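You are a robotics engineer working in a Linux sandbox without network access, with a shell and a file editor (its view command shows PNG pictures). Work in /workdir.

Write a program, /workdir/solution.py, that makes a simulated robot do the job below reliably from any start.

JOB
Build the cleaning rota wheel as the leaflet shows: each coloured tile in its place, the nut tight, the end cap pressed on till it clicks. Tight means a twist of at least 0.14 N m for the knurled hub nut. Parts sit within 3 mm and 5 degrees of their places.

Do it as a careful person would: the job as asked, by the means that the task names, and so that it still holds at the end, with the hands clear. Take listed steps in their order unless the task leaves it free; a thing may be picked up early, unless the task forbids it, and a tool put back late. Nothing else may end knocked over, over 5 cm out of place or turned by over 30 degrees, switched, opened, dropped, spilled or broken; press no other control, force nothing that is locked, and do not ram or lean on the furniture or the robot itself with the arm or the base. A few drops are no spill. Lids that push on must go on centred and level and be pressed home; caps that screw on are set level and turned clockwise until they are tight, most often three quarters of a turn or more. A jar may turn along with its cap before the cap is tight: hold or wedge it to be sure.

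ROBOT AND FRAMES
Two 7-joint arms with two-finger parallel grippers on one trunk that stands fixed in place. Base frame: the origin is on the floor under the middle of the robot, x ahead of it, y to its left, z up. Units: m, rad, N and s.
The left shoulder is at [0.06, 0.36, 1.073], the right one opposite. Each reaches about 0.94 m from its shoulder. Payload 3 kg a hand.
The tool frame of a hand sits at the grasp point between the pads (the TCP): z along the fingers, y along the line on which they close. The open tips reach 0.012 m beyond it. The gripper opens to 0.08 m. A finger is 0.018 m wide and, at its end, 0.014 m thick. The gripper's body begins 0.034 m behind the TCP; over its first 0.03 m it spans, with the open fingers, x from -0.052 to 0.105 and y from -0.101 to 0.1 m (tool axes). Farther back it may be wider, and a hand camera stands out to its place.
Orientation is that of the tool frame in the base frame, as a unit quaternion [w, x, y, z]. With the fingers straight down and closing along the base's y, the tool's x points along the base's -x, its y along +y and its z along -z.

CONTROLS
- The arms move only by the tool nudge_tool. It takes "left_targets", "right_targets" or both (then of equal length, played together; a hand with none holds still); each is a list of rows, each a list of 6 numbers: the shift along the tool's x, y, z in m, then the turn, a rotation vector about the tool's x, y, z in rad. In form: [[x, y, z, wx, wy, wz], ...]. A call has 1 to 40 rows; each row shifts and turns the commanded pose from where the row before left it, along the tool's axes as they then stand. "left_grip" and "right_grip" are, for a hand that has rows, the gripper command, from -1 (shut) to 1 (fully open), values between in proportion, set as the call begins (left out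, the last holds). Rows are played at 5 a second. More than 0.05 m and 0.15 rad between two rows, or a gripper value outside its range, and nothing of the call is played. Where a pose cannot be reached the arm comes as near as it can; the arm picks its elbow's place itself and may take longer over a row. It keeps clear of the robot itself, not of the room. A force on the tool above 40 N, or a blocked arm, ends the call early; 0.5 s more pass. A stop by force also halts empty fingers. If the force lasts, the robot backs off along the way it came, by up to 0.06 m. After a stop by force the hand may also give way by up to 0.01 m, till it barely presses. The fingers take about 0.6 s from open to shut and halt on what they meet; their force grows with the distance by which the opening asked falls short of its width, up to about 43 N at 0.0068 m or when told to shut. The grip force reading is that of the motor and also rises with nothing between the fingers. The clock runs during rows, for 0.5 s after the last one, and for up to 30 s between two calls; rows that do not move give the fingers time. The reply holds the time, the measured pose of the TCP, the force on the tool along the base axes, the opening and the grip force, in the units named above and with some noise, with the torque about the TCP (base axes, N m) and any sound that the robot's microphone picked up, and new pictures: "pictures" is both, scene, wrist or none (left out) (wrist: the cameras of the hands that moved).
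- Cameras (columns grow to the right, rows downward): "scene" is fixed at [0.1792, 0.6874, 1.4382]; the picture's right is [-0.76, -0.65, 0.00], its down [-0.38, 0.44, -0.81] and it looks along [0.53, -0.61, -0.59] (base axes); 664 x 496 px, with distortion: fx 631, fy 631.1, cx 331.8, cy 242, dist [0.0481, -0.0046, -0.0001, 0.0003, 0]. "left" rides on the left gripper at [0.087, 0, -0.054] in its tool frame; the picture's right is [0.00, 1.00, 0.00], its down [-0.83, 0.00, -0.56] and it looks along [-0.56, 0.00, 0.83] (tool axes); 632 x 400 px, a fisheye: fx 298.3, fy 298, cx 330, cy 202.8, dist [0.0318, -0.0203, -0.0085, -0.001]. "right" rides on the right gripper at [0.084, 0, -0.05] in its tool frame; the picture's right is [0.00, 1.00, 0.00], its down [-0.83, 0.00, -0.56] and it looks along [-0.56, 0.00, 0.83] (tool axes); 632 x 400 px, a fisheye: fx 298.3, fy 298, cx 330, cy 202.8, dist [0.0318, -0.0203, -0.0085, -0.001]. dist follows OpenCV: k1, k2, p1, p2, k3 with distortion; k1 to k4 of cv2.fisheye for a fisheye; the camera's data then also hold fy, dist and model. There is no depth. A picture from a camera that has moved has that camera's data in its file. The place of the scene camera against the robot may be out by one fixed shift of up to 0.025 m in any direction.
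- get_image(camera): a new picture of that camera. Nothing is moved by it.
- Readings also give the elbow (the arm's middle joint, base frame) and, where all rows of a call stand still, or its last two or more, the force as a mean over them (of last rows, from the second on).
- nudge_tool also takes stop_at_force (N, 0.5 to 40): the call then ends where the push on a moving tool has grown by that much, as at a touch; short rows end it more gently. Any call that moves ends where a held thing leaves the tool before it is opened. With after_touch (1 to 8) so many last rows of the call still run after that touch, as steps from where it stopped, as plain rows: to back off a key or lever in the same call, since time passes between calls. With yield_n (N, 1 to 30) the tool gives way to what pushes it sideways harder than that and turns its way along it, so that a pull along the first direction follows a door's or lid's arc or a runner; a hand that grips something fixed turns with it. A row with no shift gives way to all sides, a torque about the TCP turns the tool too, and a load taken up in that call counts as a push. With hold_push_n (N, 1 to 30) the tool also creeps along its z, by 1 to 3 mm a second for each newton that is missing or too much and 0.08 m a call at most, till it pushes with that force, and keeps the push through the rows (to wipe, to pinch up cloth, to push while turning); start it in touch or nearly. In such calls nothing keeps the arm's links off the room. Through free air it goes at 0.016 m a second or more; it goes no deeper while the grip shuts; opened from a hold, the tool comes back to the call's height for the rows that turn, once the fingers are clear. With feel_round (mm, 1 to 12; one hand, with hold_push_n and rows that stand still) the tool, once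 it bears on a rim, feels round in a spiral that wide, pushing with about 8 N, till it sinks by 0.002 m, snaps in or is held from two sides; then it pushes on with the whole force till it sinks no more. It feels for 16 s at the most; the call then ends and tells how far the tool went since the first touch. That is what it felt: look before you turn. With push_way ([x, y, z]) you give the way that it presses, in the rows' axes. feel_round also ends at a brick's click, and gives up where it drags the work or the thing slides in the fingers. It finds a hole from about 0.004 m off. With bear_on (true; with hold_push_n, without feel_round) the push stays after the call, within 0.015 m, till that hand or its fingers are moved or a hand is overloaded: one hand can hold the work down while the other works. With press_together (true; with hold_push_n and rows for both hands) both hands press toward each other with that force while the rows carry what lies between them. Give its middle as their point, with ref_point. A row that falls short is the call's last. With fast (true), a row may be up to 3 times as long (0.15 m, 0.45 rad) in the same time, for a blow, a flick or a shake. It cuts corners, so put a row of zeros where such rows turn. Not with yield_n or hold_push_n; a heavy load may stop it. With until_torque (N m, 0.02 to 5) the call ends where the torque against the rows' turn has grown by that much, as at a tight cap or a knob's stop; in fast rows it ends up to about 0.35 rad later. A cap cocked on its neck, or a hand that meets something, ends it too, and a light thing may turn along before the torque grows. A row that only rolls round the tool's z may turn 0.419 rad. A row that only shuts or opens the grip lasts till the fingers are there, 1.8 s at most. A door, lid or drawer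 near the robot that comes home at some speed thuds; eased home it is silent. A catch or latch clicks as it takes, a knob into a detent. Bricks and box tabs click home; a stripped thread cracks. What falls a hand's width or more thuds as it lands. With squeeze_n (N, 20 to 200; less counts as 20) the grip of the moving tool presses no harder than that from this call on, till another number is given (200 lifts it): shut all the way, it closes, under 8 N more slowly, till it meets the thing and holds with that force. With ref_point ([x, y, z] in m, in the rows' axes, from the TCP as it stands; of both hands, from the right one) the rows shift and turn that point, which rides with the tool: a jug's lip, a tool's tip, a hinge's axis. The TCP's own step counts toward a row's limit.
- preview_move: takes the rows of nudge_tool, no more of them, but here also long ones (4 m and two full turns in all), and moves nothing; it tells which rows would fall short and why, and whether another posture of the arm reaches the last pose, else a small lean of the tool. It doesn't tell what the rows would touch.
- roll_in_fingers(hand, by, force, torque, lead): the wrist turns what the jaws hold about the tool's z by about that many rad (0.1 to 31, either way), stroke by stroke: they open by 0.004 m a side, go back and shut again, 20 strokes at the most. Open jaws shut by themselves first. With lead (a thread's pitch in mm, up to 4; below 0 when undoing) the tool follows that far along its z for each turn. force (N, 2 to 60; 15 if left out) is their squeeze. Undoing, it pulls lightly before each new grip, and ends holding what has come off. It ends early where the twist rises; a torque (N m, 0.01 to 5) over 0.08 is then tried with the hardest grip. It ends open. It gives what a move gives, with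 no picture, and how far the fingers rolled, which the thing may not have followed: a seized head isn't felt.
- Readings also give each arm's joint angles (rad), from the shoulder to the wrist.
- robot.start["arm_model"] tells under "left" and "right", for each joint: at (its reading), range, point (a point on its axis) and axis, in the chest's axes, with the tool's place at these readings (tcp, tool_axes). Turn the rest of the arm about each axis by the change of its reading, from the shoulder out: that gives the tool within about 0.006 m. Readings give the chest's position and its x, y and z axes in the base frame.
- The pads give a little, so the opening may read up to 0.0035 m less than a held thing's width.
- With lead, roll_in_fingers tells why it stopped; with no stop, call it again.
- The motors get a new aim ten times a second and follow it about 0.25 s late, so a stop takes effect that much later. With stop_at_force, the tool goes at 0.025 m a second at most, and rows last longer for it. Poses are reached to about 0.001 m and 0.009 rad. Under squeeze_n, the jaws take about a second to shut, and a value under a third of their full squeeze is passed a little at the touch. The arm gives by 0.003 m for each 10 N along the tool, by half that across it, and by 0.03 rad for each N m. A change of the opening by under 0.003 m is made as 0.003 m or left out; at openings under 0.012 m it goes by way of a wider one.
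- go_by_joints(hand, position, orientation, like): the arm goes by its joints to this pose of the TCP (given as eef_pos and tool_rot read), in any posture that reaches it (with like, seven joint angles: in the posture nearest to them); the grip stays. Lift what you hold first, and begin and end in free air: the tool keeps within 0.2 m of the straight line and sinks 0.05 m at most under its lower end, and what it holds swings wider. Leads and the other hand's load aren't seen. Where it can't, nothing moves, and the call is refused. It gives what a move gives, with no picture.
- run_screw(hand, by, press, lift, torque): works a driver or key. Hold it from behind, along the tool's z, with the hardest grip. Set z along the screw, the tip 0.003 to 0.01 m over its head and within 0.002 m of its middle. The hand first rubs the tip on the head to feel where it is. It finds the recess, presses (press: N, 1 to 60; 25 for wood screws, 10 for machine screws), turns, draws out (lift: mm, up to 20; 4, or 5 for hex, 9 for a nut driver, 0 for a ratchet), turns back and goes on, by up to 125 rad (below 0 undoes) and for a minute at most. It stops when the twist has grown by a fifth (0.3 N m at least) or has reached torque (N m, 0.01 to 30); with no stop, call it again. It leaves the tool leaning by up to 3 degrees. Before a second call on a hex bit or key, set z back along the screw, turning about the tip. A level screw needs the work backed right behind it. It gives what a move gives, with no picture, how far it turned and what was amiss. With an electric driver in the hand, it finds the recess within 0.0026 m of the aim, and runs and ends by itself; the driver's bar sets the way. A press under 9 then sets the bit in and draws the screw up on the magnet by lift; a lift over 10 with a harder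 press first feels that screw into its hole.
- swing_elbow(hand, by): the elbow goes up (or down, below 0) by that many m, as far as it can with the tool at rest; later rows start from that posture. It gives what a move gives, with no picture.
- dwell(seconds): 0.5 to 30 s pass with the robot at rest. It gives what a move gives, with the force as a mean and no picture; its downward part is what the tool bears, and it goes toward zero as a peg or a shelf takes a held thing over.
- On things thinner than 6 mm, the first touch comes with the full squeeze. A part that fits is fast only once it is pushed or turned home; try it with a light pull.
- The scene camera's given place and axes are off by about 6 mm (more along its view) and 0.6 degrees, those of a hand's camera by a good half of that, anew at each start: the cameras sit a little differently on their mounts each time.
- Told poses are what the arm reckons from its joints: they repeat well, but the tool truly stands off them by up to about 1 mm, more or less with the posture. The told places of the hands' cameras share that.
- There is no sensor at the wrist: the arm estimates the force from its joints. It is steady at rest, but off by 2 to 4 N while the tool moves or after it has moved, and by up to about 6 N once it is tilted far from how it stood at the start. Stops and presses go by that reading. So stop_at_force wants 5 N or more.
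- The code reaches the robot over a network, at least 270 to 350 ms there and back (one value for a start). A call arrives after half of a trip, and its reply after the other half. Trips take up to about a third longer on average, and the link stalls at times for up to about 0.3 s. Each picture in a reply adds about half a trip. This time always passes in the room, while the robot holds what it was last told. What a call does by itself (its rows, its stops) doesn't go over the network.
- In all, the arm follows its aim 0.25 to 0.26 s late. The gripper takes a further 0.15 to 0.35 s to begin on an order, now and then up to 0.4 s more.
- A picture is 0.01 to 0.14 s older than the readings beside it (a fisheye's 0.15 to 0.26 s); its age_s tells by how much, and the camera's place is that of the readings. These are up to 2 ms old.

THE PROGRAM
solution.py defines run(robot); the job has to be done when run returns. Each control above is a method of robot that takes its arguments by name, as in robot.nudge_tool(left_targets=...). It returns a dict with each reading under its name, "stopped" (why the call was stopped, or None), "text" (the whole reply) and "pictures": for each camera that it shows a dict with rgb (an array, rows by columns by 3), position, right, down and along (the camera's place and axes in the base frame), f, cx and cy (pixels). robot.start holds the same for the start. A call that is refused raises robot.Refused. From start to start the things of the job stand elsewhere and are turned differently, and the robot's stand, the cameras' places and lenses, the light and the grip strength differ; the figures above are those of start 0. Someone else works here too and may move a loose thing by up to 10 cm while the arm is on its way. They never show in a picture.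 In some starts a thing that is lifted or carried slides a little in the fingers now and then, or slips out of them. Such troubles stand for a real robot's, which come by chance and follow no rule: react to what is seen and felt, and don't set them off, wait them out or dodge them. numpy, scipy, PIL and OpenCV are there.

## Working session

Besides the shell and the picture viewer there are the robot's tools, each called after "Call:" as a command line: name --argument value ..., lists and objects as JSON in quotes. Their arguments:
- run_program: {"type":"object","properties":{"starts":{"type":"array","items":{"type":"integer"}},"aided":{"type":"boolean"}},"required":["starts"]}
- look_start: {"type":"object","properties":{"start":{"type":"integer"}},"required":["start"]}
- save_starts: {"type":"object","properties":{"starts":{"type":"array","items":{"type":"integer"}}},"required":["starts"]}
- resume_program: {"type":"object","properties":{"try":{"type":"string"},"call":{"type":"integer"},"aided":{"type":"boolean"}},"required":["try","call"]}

Start 0 reads:
t: 0.0
left_eef_pos: [0.6727, 0.1887, 1.1071]
left_tool_rot: [0.0, 0.0, 1.0, 0.0]
left_force: [0.0, 0.0, 0.0]
left_ft_torque: [0.0, 0.0, 0.0]
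left_opening: 0.08
left_grip_force: 0.0
left_joint angles: [0.188, 0.251, 0.094, 1.648, -0.024, 1.246, 0.288]
left_elbow: [0.2138, 0.3231, 1.3589]
right_eef_pos: [0.5053, -0.4215, 1.0308]
right_tool_rot: [0.0, 0.0, 1.0, 0.0]
right_force: [0.0, 0.0, 0.0]
right_ft_torque: [0.0, 0.0, 0.0]
right_opening: 0.08
right_grip_force: 0.0
right_joint angles: [-0.157, -0.244, 0.021, 2.452, 0.007, 0.934, -0.141]
right_elbow: [0.0639, -0.3589, 1.4001]
chest position: [-0.0001, 0.0001, 1.0731]
chest axes: [[1.0, 0.0, 0.0], [0.0, 1.0, 0.0], [0.0, 0.0, 1.0]]
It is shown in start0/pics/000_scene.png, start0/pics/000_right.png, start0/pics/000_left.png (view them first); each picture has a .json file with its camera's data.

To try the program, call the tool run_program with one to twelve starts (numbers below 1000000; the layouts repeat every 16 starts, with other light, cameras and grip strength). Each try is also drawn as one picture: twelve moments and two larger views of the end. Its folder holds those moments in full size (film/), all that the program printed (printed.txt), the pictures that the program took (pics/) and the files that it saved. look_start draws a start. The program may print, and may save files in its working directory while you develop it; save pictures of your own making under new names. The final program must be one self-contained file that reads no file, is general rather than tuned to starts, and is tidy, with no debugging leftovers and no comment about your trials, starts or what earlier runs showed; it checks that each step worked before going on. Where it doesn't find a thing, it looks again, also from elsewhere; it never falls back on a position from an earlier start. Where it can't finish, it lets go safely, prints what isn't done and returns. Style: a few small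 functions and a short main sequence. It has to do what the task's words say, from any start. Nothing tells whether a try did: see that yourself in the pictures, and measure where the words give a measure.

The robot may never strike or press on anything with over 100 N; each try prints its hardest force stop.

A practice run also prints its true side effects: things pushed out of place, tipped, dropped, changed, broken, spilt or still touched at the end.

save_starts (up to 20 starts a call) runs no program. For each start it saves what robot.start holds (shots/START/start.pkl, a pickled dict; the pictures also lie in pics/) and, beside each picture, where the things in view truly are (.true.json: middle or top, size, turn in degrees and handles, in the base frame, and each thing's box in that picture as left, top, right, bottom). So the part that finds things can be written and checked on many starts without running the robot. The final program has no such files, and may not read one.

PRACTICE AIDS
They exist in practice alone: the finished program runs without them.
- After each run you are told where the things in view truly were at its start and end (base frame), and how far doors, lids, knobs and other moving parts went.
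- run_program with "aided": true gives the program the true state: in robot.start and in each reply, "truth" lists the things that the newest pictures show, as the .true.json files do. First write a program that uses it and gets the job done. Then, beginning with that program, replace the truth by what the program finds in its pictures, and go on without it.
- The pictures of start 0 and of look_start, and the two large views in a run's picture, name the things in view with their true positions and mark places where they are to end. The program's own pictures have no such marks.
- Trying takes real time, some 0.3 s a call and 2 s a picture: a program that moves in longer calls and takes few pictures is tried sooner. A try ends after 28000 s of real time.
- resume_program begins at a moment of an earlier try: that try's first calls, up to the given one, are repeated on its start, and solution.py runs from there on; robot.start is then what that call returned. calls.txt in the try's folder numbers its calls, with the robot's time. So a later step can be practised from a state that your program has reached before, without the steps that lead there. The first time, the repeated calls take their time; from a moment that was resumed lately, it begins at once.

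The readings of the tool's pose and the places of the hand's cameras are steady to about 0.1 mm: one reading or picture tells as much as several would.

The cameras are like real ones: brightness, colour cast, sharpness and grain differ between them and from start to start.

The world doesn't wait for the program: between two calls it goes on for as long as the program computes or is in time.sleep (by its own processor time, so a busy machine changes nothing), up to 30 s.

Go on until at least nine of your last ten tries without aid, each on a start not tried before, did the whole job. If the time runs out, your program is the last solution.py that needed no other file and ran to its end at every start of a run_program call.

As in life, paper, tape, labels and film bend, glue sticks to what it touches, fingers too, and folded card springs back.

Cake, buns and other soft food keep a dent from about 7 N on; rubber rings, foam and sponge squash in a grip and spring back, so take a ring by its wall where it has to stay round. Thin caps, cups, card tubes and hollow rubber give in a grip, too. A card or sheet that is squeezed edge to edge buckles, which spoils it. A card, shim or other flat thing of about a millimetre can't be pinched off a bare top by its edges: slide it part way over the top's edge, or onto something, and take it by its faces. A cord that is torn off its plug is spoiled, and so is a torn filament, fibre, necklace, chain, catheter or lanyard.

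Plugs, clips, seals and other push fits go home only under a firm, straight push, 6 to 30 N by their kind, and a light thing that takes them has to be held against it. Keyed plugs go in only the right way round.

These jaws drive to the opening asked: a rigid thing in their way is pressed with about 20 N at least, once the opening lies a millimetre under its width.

```bash
cd /workdir; ls -laR . | head -50; cat start0/pics/*.json; nproc; free -g
```

```text
.:
total 16
drwxr-xr-x  4 agent agent 4096 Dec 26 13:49 .
drwxr-xr-x 22 root  root  4096 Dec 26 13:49 ..
drwxr-xr-x  2 agent agent 4096 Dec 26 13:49 pics
drwxr-xr-x  3 agent agent 4096 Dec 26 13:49 start0

./pics:
total 8
drwxr-xr-x 2 agent agent 4096 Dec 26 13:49 .
drwxr-xr-x 4 agent agent 4096 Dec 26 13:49 ..

./start0:
total 12
drwxr-xr-x 3 agent agent 4096 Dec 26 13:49 .
drwxr-xr-x 4 agent agent 4096 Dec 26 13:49 ..
drwxr-xr-x 2 agent agent 4096 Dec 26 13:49 pics

./start0/pics:
total 1260
drwxr-xr-x 2 agent agent   4096 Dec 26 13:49 .
drwxr-xr-x 3 agent agent   4096 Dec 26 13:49 ..
-rw-r--r-- 1 agent agent    267 Jan  1  1970 000_left.json
-rw-r--r-- 1 agent agent 415445 Jan  1  1970 000_left.png
-rw-r--r-- 1 agent agent    273 Jan  1  1970 000_right.json
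-rw-r--r-- 1 agent agent 333519 Jan  1  1970 000_right.png
-rw-r--r-- 1 agent agent    273 Jan  1  1970 000_scene.json
-rw-r--r-- 1 agent agent 512949 Jan  1  1970 000_scene.png
{"position": [0.5865, 0.1889, 1.1606], "right": [-0.0004, 1.0, 0.0005], "down": [0.827, 0.0, 0.5622], "along": [0.5622, 0.0007, -0.827], "f": 298.3, "cx": 330.0, "cy": 202.8, "fy": 298.0, "dist": [0.0318, -0.0203, -0.0085, -0.001], "model": "fisheye", "age_s": 0.233}{"position": [0.4208, -0.4218, 1.0818], "right": [-0.0003, 1.0, 0.0003], "down": [0.8268, 0.0001, 0.5625], "along": [0.5625, 0.0004, -0.8268], "f": 298.3, "cx": 330.0, "cy": 202.8, "fy": 298.0, "dist": [0.0318, -0.0203, -0.0085, -0.001], "model": "fisheye", "age_s": 0.206}{"position": [0.1792, 0.6874, 1.4382], "right": [-0.7572, -0.6532, 0.0], "down": [-0.383, 0.444, -0.81], "along": [0.5291, -0.6133, -0.5864], "f": 631.0, "cx": 331.8, "cy": 242.0, "fy": 631.1, "dist": [0.0481, -0.0046, -0.0001, 0.0003, 0], "model": "radial", "age_s": 0.07}2
               total        used        free      shared  buff/cache   available
Mem:               3           0           3           0           0           3
Swap:              0           0           0
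```

View /workdir/start0/pics/000_scene.png

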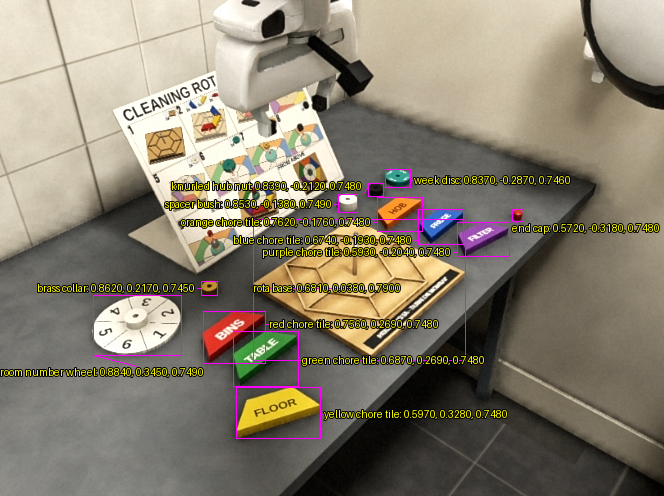

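View /workdir/start0/pics/000_right.png

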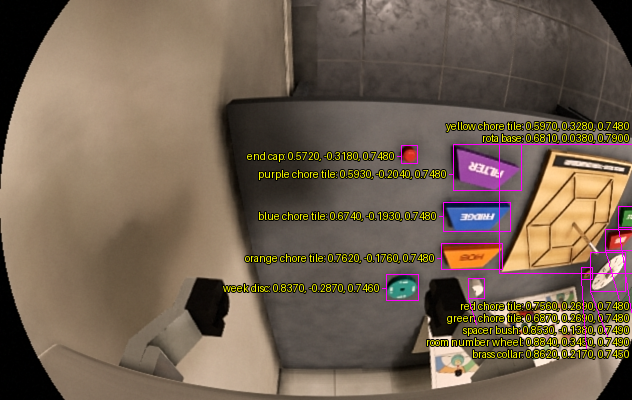

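View /workdir/start0/pics/000_left.png

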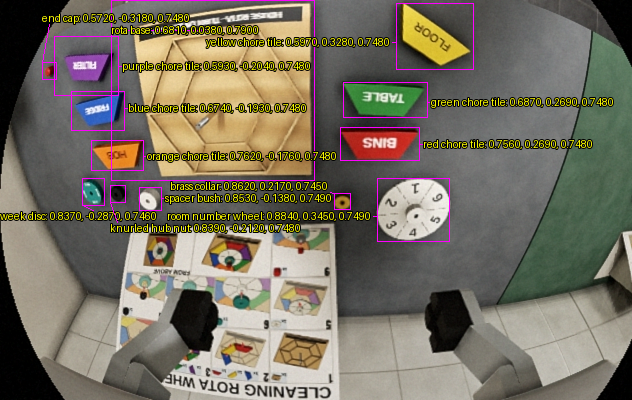

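Call:
save_starts --starts '[0,1,2,3,4,5,6,7,8,9,10,11,12,13,14,15]'

```text
shots/0: start.pkl, pics/000_scene.true.json, pics/000_right.true.json, pics/000_left.true.json
shots/1: start.pkl, pics/000_scene.true.json, pics/000_right.true.json, pics/000_left.true.json
shots/2: start.pkl, pics/000_scene.true.json, pics/000_right.true.json, pics/000_left.true.json
shots/3: start.pkl, pics/000_scene.true.json, pics/000_right.true.json, pics/000_left.true.json
shots/4: start.pkl, pics/000_scene.true.json, pics/000_right.true.json, pics/000_left.true.json
shots/5: start.pkl, pics/000_scene.true.json, pics/000_right.true.json, pics/000_left.true.json
shots/6: start.pkl, pics/000_scene.true.json, pics/000_right.true.json, pics/000_left.true.json
shots/7: start.pkl, pics/000_scene.true.json, pics/000_right.true.json, pics/000_left.true.json
shots/8: start.pkl, pics/000_scene.true.json, pics/000_right.true.json, pics/000_left.true.json
shots/9: start.pkl, pics/000_scene.true.json, pics/000_right.true.json, pics/000_left.true.json
shots/10: start.pkl, pics/000_scene.true.json, pics/000_right.true.json, pics/000_left.true.json
shots/11: start.pkl, pics/000_scene.true.json, pics/000_right.true.json, pics/000_left.true.json
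shots/12: start.pkl, pics/000_scene.true.json, pics/000_right.true.json, pics/000_left.true.json
shots/13: start.pkl, pics/000_scene.true.json, pics/000_right.true.json, pics/000_left.true.json
shots/14: start.pkl, pics/000_scene.true.json, pics/000_right.true.json, pics/000_left.true.json
shots/15: start.pkl, pics/000_scene.true.json, pics/000_right.true.json, pics/000_left.true.json
```

Call:
look_start --start 1

```text
t: 0.0
left_eef_pos: [0.5785, 0.1449, 1.0377]
left_tool_rot: [0.0, 0.0, 1.0, 0.0]
left_force: [0.0, 0.0, 0.0]
left_ft_torque: [0.0, 0.0, 0.0]
left_opening: 0.08
left_grip_force: 0.1
left_joint angles: [0.314, 0.073, 0.08, 2.066, -0.007, 1.004, 0.4]
left_elbow: [0.1578, 0.3211, 1.3821]
right_eef_pos: [0.4524, -0.254, 1.0678]
right_tool_rot: [0.0, 0.001, 1.0, 0.0]
right_force: [0.0, 0.0, 0.0]
right_ft_torque: [0.0, 0.0, 0.0]
right_opening: 0.08
right_grip_force: 0.1
right_joint angles: [0.164, -0.429, 0.093, 2.52, 0.045, 1.049, 0.229]
right_elbow: [0.003, -0.362, 1.3952]
chest position: [-0.0001, -0.0002, 1.0731]
chest axes: [[1.0, 0.0, 0.0], [0.0, 1.0, 0.0], [0.0, 0.0, 1.0]]
pictures: runs/002_start1/pics/000_scene.png, runs/002_start1/pics/000_right.png, runs/002_start1/pics/000_left.png
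```

```bash
cd /workdir; ls -R shots/0 runs; cat shots/0/pics/000_scene.true.json; python3 -c "
import pickle
d=pickle.load(open('shots/0/start.pkl','rb'))
for k,v in d.items():
    if k=='pictures':
        for c,p in v.items(): print(c,{a:(b if a!='rgb' else b.shape) for a,b in p.items()})
    else: print(k,v)
"
```

```text
runs:
002_start1

runs/002_start1:
pics

runs/002_start1/pics:
000_left.json
000_left.png
000_right.json
000_right.png
000_scene.json
000_scene.png

shots/0:
pics
start.pkl

shots/0/pics:
000_left.json
000_left.png
000_left.true.json
000_right.json
000_right.png
000_right.true.json
000_scene.json
000_scene.png
000_scene.true.json
{"time_s": 0.0, "things": [{"name": "rota base", "centre": [0.681, 0.038, 0.79], "size": [0.26, 0.252, 0.101], "yaw": -91.0, "tilt": 0, "foot_top_z": [0.74, 0.841], "box": [253, 219, 465, 360]}, {"name": "red chore tile", "centre": [0.756, 0.269, 0.748], "size": [0.115, 0.044, 0.016], "yaw": -89.0, "tilt": 0, "foot_top_z": [0.74, 0.756], "box": [203, 311, 265, 363]}, {"name": "yellow chore tile", "centre": [0.597, 0.328, 0.748], "size": [0.115, 0.044, 0.016], "yaw": -118.0, "tilt": 0, "foot_top_z": [0.74, 0.756], "box": [236, 387, 320, 438]}, {"name": "blue chore tile", "centre": [0.674, -0.193, 0.748], "size": [0.115, 0.044, 0.016], "yaw": -90.0, "tilt": 0, "foot_top_z": [0.74, 0.756], "box": [418, 209, 463, 244]}, {"name": "orange chore tile", "centre": [0.762, -0.176, 0.748], "size": [0.115, 0.044, 0.016], "yaw": -90.0, "tilt": 0, "foot_top_z": [0.74, 0.756], "box": [377, 197, 422, 231]}, {"name": "green chore tile", "centre": [0.687, 0.269, 0.748], "size": [0.115, 0.044, 0.016], "yaw": -91.0, "tilt": 0, "foot_top_z": [0.74, 0.756], "box": [233, 331, 298, 386]}, {"name": "purple chore tile", "centre": [0.593, -0.204, 0.748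], "size": [0.115, 0.044, 0.016], "yaw": -102.0, "tilt": 0, "foot_top_z": [0.74, 0.756], "box": [457, 222, 509, 256]}, {"name": "spacer bush", "centre": [0.853, -0.138, 0.749], "size": [0.038, 0.038, 0.018], "yaw": -113.0, "tilt": 0, "foot_top_z": [0.74, 0.758], "box": [338, 194, 357, 212]}, {"name": "room number wheel", "centre": [0.884, 0.345, 0.749], "size": [0.132, 0.132, 0.019], "yaw": -83.0, "tilt": 0, "foot_top_z": [0.74, 0.759], "box": [93, 295, 181, 355]}, {"name": "week disc", "centre": [0.837, -0.287, 0.746], "size": [0.054, 0.054, 0.012], "yaw": -86.0, "tilt": 0, "foot_top_z": [0.74, 0.752], "box": [385, 169, 410, 187]}, {"name": "brass collar", "centre": [0.862, 0.217, 0.745], "size": [0.026, 0.026, 0.01], "yaw": -108.0, "tilt": 0, "foot_top_z": [0.74, 0.75], "box": [201, 281, 217, 295]}, {"name": "knurled hub nut", "centre": [0.839, -0.212, 0.748], "size": [0.032, 0.032, 0.016], "yaw": -88.0, "tilt": 0, "foot_top_z": [0.74, 0.756], "box": [368, 183, 383, 196]}, {"name": "end cap", "centre": [0.572, -0.318, 0.748], "size": [0.018, 0.018, 0.017], "yaw": -55.0, "tilt": 0, "foot_top_z": [0.74, 0.757], "box": [512, 209, 523, 221]}]}stopped None
text t: 0.0
left_eef_pos: [0.6727, 0.1887, 1.1071]
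left_tool_rot: [0.0, 0.0, 1.0, 0.0]
left_force: [0.0, 0.0, 0.0]
left_ft_torque: [0.0, 0.0, 0.0]
left_opening: 0.08
left_grip_force: 0.0
left_joint angles: [0.188, 0.251, 0.094, 1.648, -0.024, 1.246, 0.288]
left_elbow: [0.2138, 0.3231, 1.3589]
right_eef_pos: [0.5053, -0.4215, 1.0308]
right_tool_rot: [0.0, 0.0, 1.0, 0.0]
right_force: [0.0, 0.0, 0.0]
right_ft_torque: [0.0, 0.0, 0.0]
right_opening: 0.08
right_grip_force: 0.0
right_joint angles: [-0.157, -0.244, 0.021, 2.452, 0.007, 0.934, -0.141]
right_elbow: [0.0639, -0.3589, 1.4001]
chest position: [-0.0001, 0.0001, 1.0731]
chest axes: [[1.0, 0.0, 0.0], [0.0, 1.0, 0.0], [0.0, 0.0, 1.0]]
t 0.0
left_eef_pos [0.6727, 0.1887, 1.1071]
left_tool_rot [0.0, 0.0, 1.0, 0.0]
left_force [0.0, 0.0, 0.0]
left_ft_torque [0.0, 0.0, 0.0]
left_opening 0.08
left_grip_force 0.0
left_joint angles [0.188, 0.251, 0.094, 1.648, -0.024, 1.246, 0.288]
left_elbow [0.2138, 0.3231, 1.3589]
right_eef_pos [0.5053, -0.4215, 1.0308]
right_tool_rot [0.0, 0.0, 1.0, 0.0]
right_force [0.0, 0.0, 0.0]
right_ft_torque [0.0, 0.0, 0.0]
right_opening 0.08
right_grip_force 0.0
right_joint angles [-0.157, -0.244, 0.021, 2.452, 0.007, 0.934, -0.141]
right_elbow [0.0639, -0.3589, 1.4001]
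chest position [-0.0001, 0.0001, 1.0731]
chest axes [[1.0, 0.0, 0.0], [0.0, 1.0, 0.0], [0.0, 0.0, 1.0]]
scene {'position': array([0.1792, 0.6874, 1.4382]), 'right': array([-0.7572, -0.6532,  0.    ]), 'down': array([-0.383,  0.444, -0.81 ]), 'along': array([ 0.5291, -0.6133, -0.5864]), 'f': 631.0, 'cx': 331.8, 'cy': 242.0, 'fy': 631.1, 'dist': array([ 0.0481, -0.0046, -0.0001,  0.0003,  0.    ]), 'model': 'radial', 'age_s': 0.07, 'rgb': (496, 664, 3)}
right {'position': array([ 0.4208, -0.4218,  1.0818]), 'right': array([-3.e-04,  1.e+00,  3.e-04]), 'down': array([8.268e-01, 1.000e-04, 5.625e-01]), 'along': array([ 5.625e-01,  4.000e-04, -8.268e-01]), 'f': 298.3, 'cx': 330.0, 'cy': 202.8, 'fy': 298.0, 'dist': array([ 0.0318, -0.0203, -0.0085, -0.001 ]), 'model': 'fisheye', 'age_s': 0.206, 'rgb': (400, 632, 3)}
left {'position': array([0.5865, 0.1889, 1.1606]), 'right': array([-4.e-04,  1.e+00,  5.e-04]), 'down': array([0.827 , 0.    , 0.5622]), 'along': array([ 5.622e-01,  7.000e-04, -8.270e-01]), 'f': 298.3, 'cx': 330.0, 'cy': 202.8, 'fy': 298.0, 'dist': array([ 0.0318, -0.0203, -0.0085, -0.001 ]), 'model': 'fisheye', 'age_s': 0.233, 'rgb': (400, 632, 3)}
arm_model {'left': {'at': [0.1885, 0.25063, 0.09512, 1.64689, -0.02496, 1.24547, 0.28815], 'range': [[-2.86234, 2.86234], [-1.72788, 1.72788], [-2.86234, 2.86234], [0.10472, 3.03687], [-2.86234, 2.86234], [-0.57596, 3.12414], [-3.64774, 2.07694]], 'point': [[0.06, 0.36, 0.0], [0.06, 0.36, 0.0], [0.137, 0.3453, 0.3061], [0.2136, 0.3227, 0.2858], [0.5883, 0.2136, 0.2411], [0.5883, 0.2136, 0.2411], [0.6726, 0.1886, 0.1341]], 'axis': [[0.0, 0.0, -1.0], [0.1874, 0.9823, 0.0], [-0.2436, 0.0465, -0.9688], [0.2769, 0.9606, -0.0235], [-0.9083, 0.2696, 0.3198], [0.2846, 0.9586, 0.0001], [0.0002, -0.0002, 1.0]], 'slides': [False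, False, False, False, False, False, False], 'tcp': [0.6726, 0.1886, 0.0341], 'tool_axes': [[-1.0, 0.0005, 0.0002], [0.0005, 1.0, 0.0002], [-0.0002, 0.0002, -1.0]]}, 'right': {'at': [-0.15795, -0.24452, 0.02007, 2.45184, 0.00611, 0.93427, -0.1412], 'range': [[-2.86234, 2.86234], [-1.72788, 1.72788], [-2.86234, 2.86234], [0.10472, 3.03687], [-2.86234, 2.86234], [-0.57596, 3.12414], [-3.64774, 2.07694]], 'point': [[0.06, -0.36, 0.0], [0.06, -0.36, 0.0], [-0.0156, -0.348, 0.3066], [0.0637, -0.3589, 0.3266], [0.418, -0.4091, 0.1646], [0.418, -0.4091, 0.1646], [0.5052, -0.4215, 0.0577]], 'axis': [[0.0, 0.0, 1.0], [0.1573, 0.9876, 0.0], [-0.2391, 0.0381, 0.9703], [0.138, 0.9904, -0.0049], [0.7961, -0.1138, -0.5944], [0.1416, 0.9899, 0.0001], [0.0001, 0.0001, -1.0]], 'slides': [False, False, False, False, False, False, False], 'tcp': [0.5052, -0.4215, -0.0423], 'tool_axes': [[-1.0, 0.0008, -0.0001], [0.0008, 1.0, 0.0001], [0.0001, 0.0001, -1.0]]}}
```

View /workdir/runs/002_start1/pics/000_scene.png

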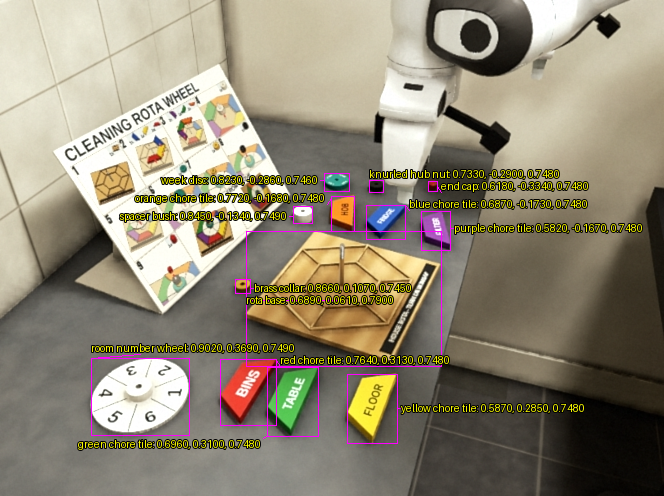

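```bash
cd /workdir; python3 -c "
import cv2, numpy as np, json
for cam in ['scene','left','right']:
  for k in range(2):
    ims=[cv2.imread(f'shots/{i}/pics/000_{cam}.png') for i in range(8*k,8*k+8)]
    print([i.shape for i in ims])
    ims=[cv2.resize(i,(ims[0].shape[1],ims[0].shape[0])) for i in ims]
    m=np.vstack([np.hstack(ims[j*3:j*3+3]+[np.zeros_like(ims[0])]*(3-len(ims[j*3:j*3+3]))) for j in range(3)])
    cv2.imwrite(f'pics/m_{cam}{k}.png',m)
for i in range(16):
    d=json.load(open(f'shots/{i}/pics/000_scene.true.json'))
    print(i)
    for t in d['things']: print('   ',t['name'],t['centre'],t['size'],t['yaw'])
"
```

```text
[(496, 664, 3), (496, 664, 3), (496, 664, 3), (496, 664, 3), (496, 664, 3), (496, 664, 3), (496, 664, 3), (496, 664, 3)]
[(496, 664, 3), (496, 664, 3), (496, 664, 3), (496, 664, 3), (496, 664, 3), (496, 664, 3), (496, 664, 3), (496, 664, 3)]
[(400, 632, 3), (400, 632, 3), (400, 632, 3), (400, 632, 3), (400, 632, 3), (400, 632, 3), (400, 632, 3), (400, 632, 3)]
[(400, 632, 3), (400, 632, 3), (400, 632, 3), (400, 632, 3), (400, 632, 3), (400, 632, 3), (400, 632, 3), (400, 632, 3)]
[(400, 632, 3), (400, 632, 3), (400, 632, 3), (400, 632, 3), (400, 632, 3), (400, 632, 3), (400, 632, 3), (400, 632, 3)]
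[(400, 632, 3), (400, 632, 3), (400, 632, 3), (400, 632, 3), (400, 632, 3), (400, 632, 3), (400, 632, 3), (400, 632, 3)]
0
    rota base [0.681, 0.038, 0.79] [0.26, 0.252, 0.101] -91.0
    red chore tile [0.756, 0.269, 0.748] [0.115, 0.044, 0.016] -89.0
    yellow chore tile [0.597, 0.328, 0.748] [0.115, 0.044, 0.016] -118.0
    blue chore tile [0.674, -0.193, 0.748] [0.115, 0.044, 0.016] -90.0
    orange chore tile [0.762, -0.176, 0.748] [0.115, 0.044, 0.016] -90.0
    green chore tile [0.687, 0.269, 0.748] [0.115, 0.044, 0.016] -91.0
    purple chore tile [0.593, -0.204, 0.748] [0.115, 0.044, 0.016] -102.0
    spacer bush [0.853, -0.138, 0.749] [0.038, 0.038, 0.018] -113.0
    room number wheel [0.884, 0.345, 0.749] [0.132, 0.132, 0.019] -83.0
    week disc [0.837, -0.287, 0.746] [0.054, 0.054, 0.012] -86.0
    brass collar [0.862, 0.217, 0.745] [0.026, 0.026, 0.01] -108.0
    knurled hub nut [0.839, -0.212, 0.748] [0.032, 0.032, 0.016] -88.0
    end cap [0.572, -0.318, 0.748] [0.018, 0.018, 0.017] -55.0
1
    rota base [0.689, 0.061, 0.79] [0.26, 0.252, 0.101] -96.0
    red chore tile [0.764, 0.313, 0.748] [0.115, 0.044, 0.016] -93.0
    yellow chore tile [0.587, 0.285, 0.748] [0.115, 0.044, 0.016] -92.0
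    blue chore tile [0.687, -0.173, 0.748] [0.115, 0.044, 0.016] -102.0
    orange chore tile [0.772, -0.168, 0.748] [0.115, 0.044, 0.016] -75.0
    green chore tile [0.696, 0.31, 0.748] [0.115, 0.044, 0.016] -89.0
    purple chore tile [0.582, -0.167, 0.748] [0.115, 0.044, 0.016] -71.0
    spacer bush [0.845, -0.134, 0.749] [0.038, 0.038, 0.018] -98.0
    room number wheel [0.902, 0.369, 0.749] [0.132, 0.132, 0.019] -72.0
    week disc [0.823, -0.286, 0.746] [0.054, 0.054, 0.012] -108.0
    brass collar [0.866, 0.107, 0.745] [0.026, 0.026, 0.01] -105.0
    knurled hub nut [0.733, -0.29, 0.748] [0.032, 0.032, 0.016] -117.0
    end cap [0.618, -0.334, 0.748] [0.018, 0.018, 0.017] -109.0
2
    rota base [0.684, 0.045, 0.79] [0.26, 0.252, 0.101] -96.0
    red chore tile [0.759, 0.298, 0.748] [0.115, 0.044, 0.016] -80.0
    yellow chore tile [0.573, 0.277, 0.748] [0.115, 0.044, 0.016] -112.0
    blue chore tile [0.696, -0.185, 0.748] [0.115, 0.044, 0.016] -91.0
    orange chore tile [0.767, -0.191, 0.748] [0.115, 0.044, 0.016] -86.0
    green chore tile [0.681, 0.3, 0.748] [0.115, 0.044, 0.016] -84.0
    purple chore tile [0.623, -0.192, 0.748] [0.115, 0.044, 0.016] -83.0
    spacer bush [0.88, -0.112, 0.749] [0.038, 0.038, 0.018] -112.0
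    room number wheel [0.89, 0.368, 0.749] [0.132, 0.132, 0.019] -105.0
    week disc [0.849, -0.277, 0.746] [0.054, 0.054, 0.012] -97.0
    brass collar [0.832, 0.23, 0.745] [0.026, 0.026, 0.01] -86.0
    knurled hub nut [0.857, -0.183, 0.748] [0.032, 0.032, 0.016] -98.0
    end cap [0.555, -0.198, 0.748] [0.018, 0.018, 0.017] -104.0
3
    rota base [0.7, 0.052, 0.79] [0.26, 0.252, 0.101] -86.0
    red chore tile [0.773, 0.289, 0.748] [0.115, 0.044, 0.016] -83.0
    yellow chore tile [0.598, 0.285, 0.748] [0.115, 0.044, 0.016] -97.0
    blue chore tile [0.693, -0.199, 0.748] [0.115, 0.044, 0.016] -88.0
    orange chore tile [0.772, -0.183, 0.748] [0.115, 0.044, 0.016] -95.0
    green chore tile [0.679, 0.269, 0.748] [0.115, 0.044, 0.016] -95.0
    purple chore tile [0.612, -0.18, 0.748] [0.115, 0.044, 0.016] -97.0
    spacer bush [0.877, -0.049, 0.749] [0.038, 0.038, 0.018] -89.0
    room number wheel [0.899, 0.344, 0.749] [0.132, 0.132, 0.019] -94.0
    week disc [0.845, -0.231, 0.746] [0.054, 0.054, 0.012] -88.0
    brass collar [0.882, 0.146, 0.745] [0.026, 0.026, 0.01] -97.0
    knurled hub nut [0.801, -0.336, 0.748] [0.032, 0.032, 0.016] -75.0
    end cap [0.664, -0.288, 0.748] [0.018, 0.018, 0.017] -88.0
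4
    rota base [0.736, 0.055, 0.79] [0.26, 0.252, 0.101] -88.0
    red chore tile [0.784, 0.307, 0.748] [0.115, 0.044, 0.016] -87.0
    yellow chore tile [0.602, 0.331, 0.748] [0.115, 0.044, 0.016] -87.0
    blue chore tile [0.696, -0.181, 0.748] [0.115, 0.044, 0.016] -95.0
    orange chore tile [0.77, -0.164, 0.748] [0.115, 0.044, 0.016] -94.0
    green chore tile [0.702, 0.305, 0.748] [0.115, 0.044, 0.016] -71.0
    purple chore tile [0.603, -0.19, 0.748] [0.115, 0.044, 0.016] -75.0
    spacer bush [0.832, -0.144, 0.749] [0.038, 0.038, 0.018] -84.0
    room number wheel [0.944, 0.291, 0.749] [0.132, 0.132, 0.019] -91.0
    week disc [0.861, -0.227, 0.746] [0.054, 0.054, 0.012] -98.0
    brass collar [0.847, 0.229, 0.745] [0.026, 0.026, 0.01] -97.0
    knurled hub nut [0.777, -0.303, 0.748] [0.032, 0.032, 0.016] -91.0
    end cap [0.622, -0.302, 0.748] [0.018, 0.018, 0.017] -88.0
5
    rota base [0.751, 0.044, 0.79] [0.26, 0.252, 0.101] -86.0
    red chore tile [0.758, 0.261, 0.748] [0.115, 0.044, 0.016] -94.0
    yellow chore tile [0.581, 0.291, 0.748] [0.115, 0.044, 0.016] -72.0
    blue chore tile [0.69, -0.178, 0.748] [0.115, 0.044, 0.016] -88.0
    orange chore tile [0.762, -0.184, 0.748] [0.115, 0.044, 0.016] -96.0
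    green chore tile [0.679, 0.31, 0.748] [0.115, 0.044, 0.016] -86.0
    purple chore tile [0.573, -0.105, 0.748] [0.115, 0.044, 0.016] -90.0
    spacer bush [0.85, -0.173, 0.749] [0.038, 0.038, 0.018] -58.0
    room number wheel [0.899, 0.372, 0.749] [0.132, 0.132, 0.019] -83.0
    week disc [0.833, -0.291, 0.746] [0.054, 0.054, 0.012] -86.0
    brass collar [0.904, 0.221, 0.745] [0.026, 0.026, 0.01] -107.0
    knurled hub nut [0.74, -0.288, 0.748] [0.032, 0.032, 0.016] -58.0
    end cap [0.609, -0.29, 0.748] [0.018, 0.018, 0.017] -108.0
6
    rota base [0.766, 0.052, 0.79] [0.26, 0.252, 0.101] -90.0
    red chore tile [0.764, 0.265, 0.748] [0.115, 0.044, 0.016] -86.0
    yellow chore tile [0.595, 0.328, 0.748] [0.115, 0.044, 0.016] -92.0
    blue chore tile [0.686, -0.194, 0.748] [0.115, 0.044, 0.016] -98.0
    orange chore tile [0.761, -0.194, 0.748] [0.115, 0.044, 0.016] -84.0
    green chore tile [0.682, 0.329, 0.748] [0.115, 0.044, 0.016] -98.0
    purple chore tile [0.573, -0.093, 0.748] [0.115, 0.044, 0.016] -108.0
    spacer bush [0.881, -0.123, 0.749] [0.038, 0.038, 0.018] -112.0
    room number wheel [0.939, 0.269, 0.749] [0.132, 0.132, 0.019] -88.0
    week disc [0.844, -0.23, 0.746] [0.054, 0.054, 0.012] -112.0
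    brass collar [0.84, 0.227, 0.745] [0.026, 0.026, 0.01] -82.0
    knurled hub nut [0.724, -0.334, 0.748] [0.032, 0.032, 0.016] -64.0
    end cap [0.603, -0.186, 0.748] [0.018, 0.018, 0.017] -83.0
7
    rota base [0.711, 0.041, 0.79] [0.26, 0.252, 0.101] -82.0
    red chore tile [0.767, 0.328, 0.748] [0.115, 0.044, 0.016] -69.0
    yellow chore tile [0.592, 0.325, 0.748] [0.115, 0.044, 0.016] -55.0
    blue chore tile [0.688, -0.193, 0.748] [0.115, 0.044, 0.016] -77.0
    orange chore tile [0.785, -0.183, 0.748] [0.115, 0.044, 0.016] -89.0
    green chore tile [0.686, 0.305, 0.748] [0.115, 0.044, 0.016] -90.0
    purple chore tile [0.581, -0.201, 0.748] [0.115, 0.044, 0.016] -98.0
    spacer bush [0.861, -0.141, 0.749] [0.038, 0.038, 0.018] -97.0
    room number wheel [0.92, 0.379, 0.749] [0.132, 0.132, 0.019] -121.0
    week disc [0.852, -0.23, 0.746] [0.054, 0.054, 0.012] -90.0
    brass collar [0.774, 0.234, 0.745] [0.026, 0.026, 0.01] -63.0
    knurled hub nut [0.746, -0.329, 0.748] [0.032, 0.032, 0.016] -93.0
    end cap [0.643, -0.3, 0.748] [0.018, 0.018, 0.017] -79.0
8
    rota base [0.76, 0.057, 0.79] [0.26, 0.252, 0.101] -98.0
    red chore tile [0.773, 0.282, 0.748] [0.115, 0.044, 0.016] -97.0
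    yellow chore tile [0.586, 0.314, 0.748] [0.115, 0.044, 0.016] -95.0
    blue chore tile [0.676, -0.193, 0.748] [0.115, 0.044, 0.016] -89.0
    orange chore tile [0.744, -0.173, 0.748] [0.115, 0.044, 0.016] -93.0
    green chore tile [0.669, 0.298, 0.748] [0.115, 0.044, 0.016] -92.0
    purple chore tile [0.569, -0.182, 0.748] [0.115, 0.044, 0.016] -80.0
    spacer bush [0.824, -0.143, 0.749] [0.038, 0.038, 0.018] -99.0
    room number wheel [0.812, 0.425, 0.749] [0.132, 0.132, 0.019] -90.0
    week disc [0.828, -0.235, 0.746] [0.054, 0.054, 0.012] -81.0
    brass collar [0.856, 0.255, 0.745] [0.026, 0.026, 0.01] -103.0
    knurled hub nut [0.756, -0.311, 0.748] [0.032, 0.032, 0.016] -102.0
    end cap [0.706, -0.291, 0.748] [0.018, 0.018, 0.017] -111.0
9
    rota base [0.682, 0.052, 0.79] [0.26, 0.252, 0.101] -85.0
    red chore tile [0.774, 0.302, 0.748] [0.115, 0.044, 0.016] -101.0
    yellow chore tile [0.573, 0.294, 0.748] [0.115, 0.044, 0.016] -83.0
    blue chore tile [0.692, -0.199, 0.748] [0.115, 0.044, 0.016] -88.0
    orange chore tile [0.771, -0.182, 0.748] [0.115, 0.044, 0.016] -105.0
    green chore tile [0.682, 0.318, 0.748] [0.115, 0.044, 0.016] -77.0
    purple chore tile [0.588, -0.215, 0.748] [0.115, 0.044, 0.016] -92.0
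    spacer bush [0.856, -0.137, 0.749] [0.038, 0.038, 0.018] -80.0
    room number wheel [0.937, 0.36, 0.749] [0.132, 0.132, 0.019] -58.0
    week disc [0.857, -0.247, 0.746] [0.054, 0.054, 0.012] -80.0
    brass collar [0.855, 0.212, 0.745] [0.026, 0.026, 0.01] -65.0
    knurled hub nut [0.73, -0.341, 0.748] [0.032, 0.032, 0.016] -93.0
    end cap [0.637, -0.331, 0.748] [0.018, 0.018, 0.017] -124.0
    leaflet [1.019, 0.013, 0.873] [0.42, 0.193, 0.265] -88.0
10
    rota base [0.761, 0.054, 0.79] [0.26, 0.252, 0.101] -101.0
    red chore tile [0.757, 0.314, 0.748] [0.115, 0.044, 0.016] -86.0
    yellow chore tile [0.575, 0.273, 0.748] [0.115, 0.044, 0.016] -91.0
    blue chore tile [0.674, -0.198, 0.748] [0.115, 0.044, 0.016] -90.0
    orange chore tile [0.75, -0.191, 0.748] [0.115, 0.044, 0.016] -98.0
    green chore tile [0.664, 0.296, 0.748] [0.115, 0.044, 0.016] -75.0
    purple chore tile [0.573, -0.203, 0.748] [0.115, 0.044, 0.016] -90.0
    spacer bush [0.874, -0.184, 0.749] [0.038, 0.038, 0.018] -123.0
    room number wheel [0.903, 0.379, 0.749] [0.132, 0.132, 0.019] -78.0
    week disc [0.837, -0.271, 0.746] [0.054, 0.054, 0.012] -95.0
    brass collar [0.854, 0.253, 0.745] [0.026, 0.026, 0.01] -93.0
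    knurled hub nut [0.745, -0.294, 0.748] [0.032, 0.032, 0.016] -101.0
    end cap [0.594, -0.32, 0.748] [0.018, 0.018, 0.017] -94.0
11
    rota base [0.721, 0.054, 0.79] [0.26, 0.252, 0.101] -100.0
    red chore tile [0.763, 0.304, 0.748] [0.115, 0.044, 0.016] -86.0
    yellow chore tile [0.557, 0.3, 0.748] [0.115, 0.044, 0.016] -100.0
    blue chore tile [0.684, -0.203, 0.748] [0.115, 0.044, 0.016] -76.0
    orange chore tile [0.762, -0.188, 0.748] [0.115, 0.044, 0.016] -93.0
    green chore tile [0.648, 0.294, 0.748] [0.115, 0.044, 0.016] -81.0
    purple chore tile [0.557, -0.186, 0.748] [0.115, 0.044, 0.016] -94.0
    spacer bush [0.831, -0.185, 0.749] [0.038, 0.038, 0.018] -87.0
    room number wheel [0.888, 0.37, 0.749] [0.132, 0.132, 0.019] -110.0
    week disc [0.904, -0.252, 0.746] [0.054, 0.054, 0.012] -122.0
    brass collar [0.847, 0.244, 0.745] [0.026, 0.026, 0.01] -78.0
    knurled hub nut [0.792, -0.332, 0.748] [0.032, 0.032, 0.016] -123.0
    end cap [0.594, -0.273, 0.748] [0.018, 0.018, 0.017] -112.0
12
    rota base [0.747, 0.05, 0.79] [0.26, 0.252, 0.101] -90.0
    red chore tile [0.76, 0.284, 0.748] [0.115, 0.044, 0.016] -86.0
    yellow chore tile [0.6, 0.301, 0.748] [0.115, 0.044, 0.016] -94.0
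    blue chore tile [0.687, -0.2, 0.748] [0.115, 0.044, 0.016] -102.0
    orange chore tile [0.776, -0.167, 0.748] [0.115, 0.044, 0.016] -93.0
    green chore tile [0.679, 0.306, 0.748] [0.115, 0.044, 0.016] -79.0
    purple chore tile [0.562, -0.196, 0.748] [0.115, 0.044, 0.016] -88.0
    spacer bush [0.848, -0.151, 0.749] [0.038, 0.038, 0.018] -74.0
    room number wheel [0.887, 0.383, 0.749] [0.132, 0.132, 0.019] -81.0
    week disc [0.835, -0.282, 0.746] [0.054, 0.054, 0.012] -114.0
    brass collar [0.896, 0.217, 0.745] [0.026, 0.026, 0.01] -59.0
    knurled hub nut [0.758, -0.323, 0.748] [0.032, 0.032, 0.016] -76.0
    end cap [0.602, -0.327, 0.748] [0.018, 0.018, 0.017] -69.0
13
    rota base [0.69, 0.065, 0.79] [0.26, 0.252, 0.101] -90.0
    red chore tile [0.785, 0.296, 0.748] [0.115, 0.044, 0.016] -96.0
    yellow chore tile [0.559, 0.292, 0.748] [0.115, 0.044, 0.016] -93.0
    blue chore tile [0.696, -0.193, 0.748] [0.115, 0.044, 0.016] -89.0
    orange chore tile [0.78, -0.164, 0.748] [0.115, 0.044, 0.016] -87.0
    green chore tile [0.666, 0.325, 0.748] [0.115, 0.044, 0.016] -91.0
    purple chore tile [0.59, -0.203, 0.748] [0.115, 0.044, 0.016] -107.0
    spacer bush [0.857, -0.043, 0.749] [0.038, 0.038, 0.018] -107.0
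    room number wheel [0.924, 0.359, 0.749] [0.132, 0.132, 0.019] -73.0
    week disc [0.829, -0.282, 0.746] [0.054, 0.054, 0.012] -107.0
    brass collar [0.723, 0.284, 0.745] [0.026, 0.026, 0.01] -104.0
    knurled hub nut [0.714, -0.292, 0.748] [0.032, 0.032, 0.016] -78.0
    end cap [0.582, -0.301, 0.748] [0.018, 0.018, 0.017] -115.0
14
    rota base [0.683, 0.066, 0.79] [0.26, 0.252, 0.101] -88.0
    red chore tile [0.765, 0.288, 0.748] [0.115, 0.044, 0.016] -86.0
    yellow chore tile [0.583, 0.316, 0.748] [0.115, 0.044, 0.016] -104.0
    blue chore tile [0.678, -0.164, 0.748] [0.115, 0.044, 0.016] -94.0
    orange chore tile [0.771, -0.175, 0.748] [0.115, 0.044, 0.016] -90.0
    green chore tile [0.678, 0.327, 0.748] [0.115, 0.044, 0.016] -73.0
    purple chore tile [0.589, -0.174, 0.748] [0.115, 0.044, 0.016] -64.0
    spacer bush [0.83, -0.172, 0.749] [0.038, 0.038, 0.018] -96.0
    room number wheel [0.88, 0.354, 0.749] [0.132, 0.132, 0.019] -89.0
    week disc [0.839, -0.26, 0.746] [0.054, 0.054, 0.012] -91.0
    brass collar [0.857, 0.209, 0.745] [0.026, 0.026, 0.01] -103.0
    knurled hub nut [0.732, -0.281, 0.748] [0.032, 0.032, 0.016] -96.0
    end cap [0.648, -0.296, 0.748] [0.018, 0.018, 0.017] -124.0
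15
    rota base [0.722, 0.051, 0.79] [0.26, 0.252, 0.101] -97.0
    red chore tile [0.76, 0.293, 0.748] [0.115, 0.044, 0.016] -99.0
    yellow chore tile [0.602, 0.299, 0.748] [0.115, 0.044, 0.016] -107.0
    blue chore tile [0.681, -0.208, 0.748] [0.115, 0.044, 0.016] -96.0
    orange chore tile [0.766, -0.196, 0.748] [0.115, 0.044, 0.016] -96.0
    green chore tile [0.681, 0.271, 0.748] [0.115, 0.044, 0.016] -91.0
    purple chore tile [0.601, -0.211, 0.748] [0.115, 0.044, 0.016] -105.0
    spacer bush [0.835, -0.183, 0.749] [0.038, 0.038, 0.018] -97.0
    room number wheel [0.937, 0.362, 0.749] [0.132, 0.132, 0.019] -88.0
    week disc [0.876, -0.258, 0.746] [0.054, 0.054, 0.012] -54.0
    brass collar [0.837, 0.261, 0.745] [0.026, 0.026, 0.01] -90.0
    knurled hub nut [0.76, -0.336, 0.748] [0.032, 0.032, 0.016] -70.0
    end cap [0.683, -0.345, 0.748] [0.018, 0.018, 0.017] -113.0
```

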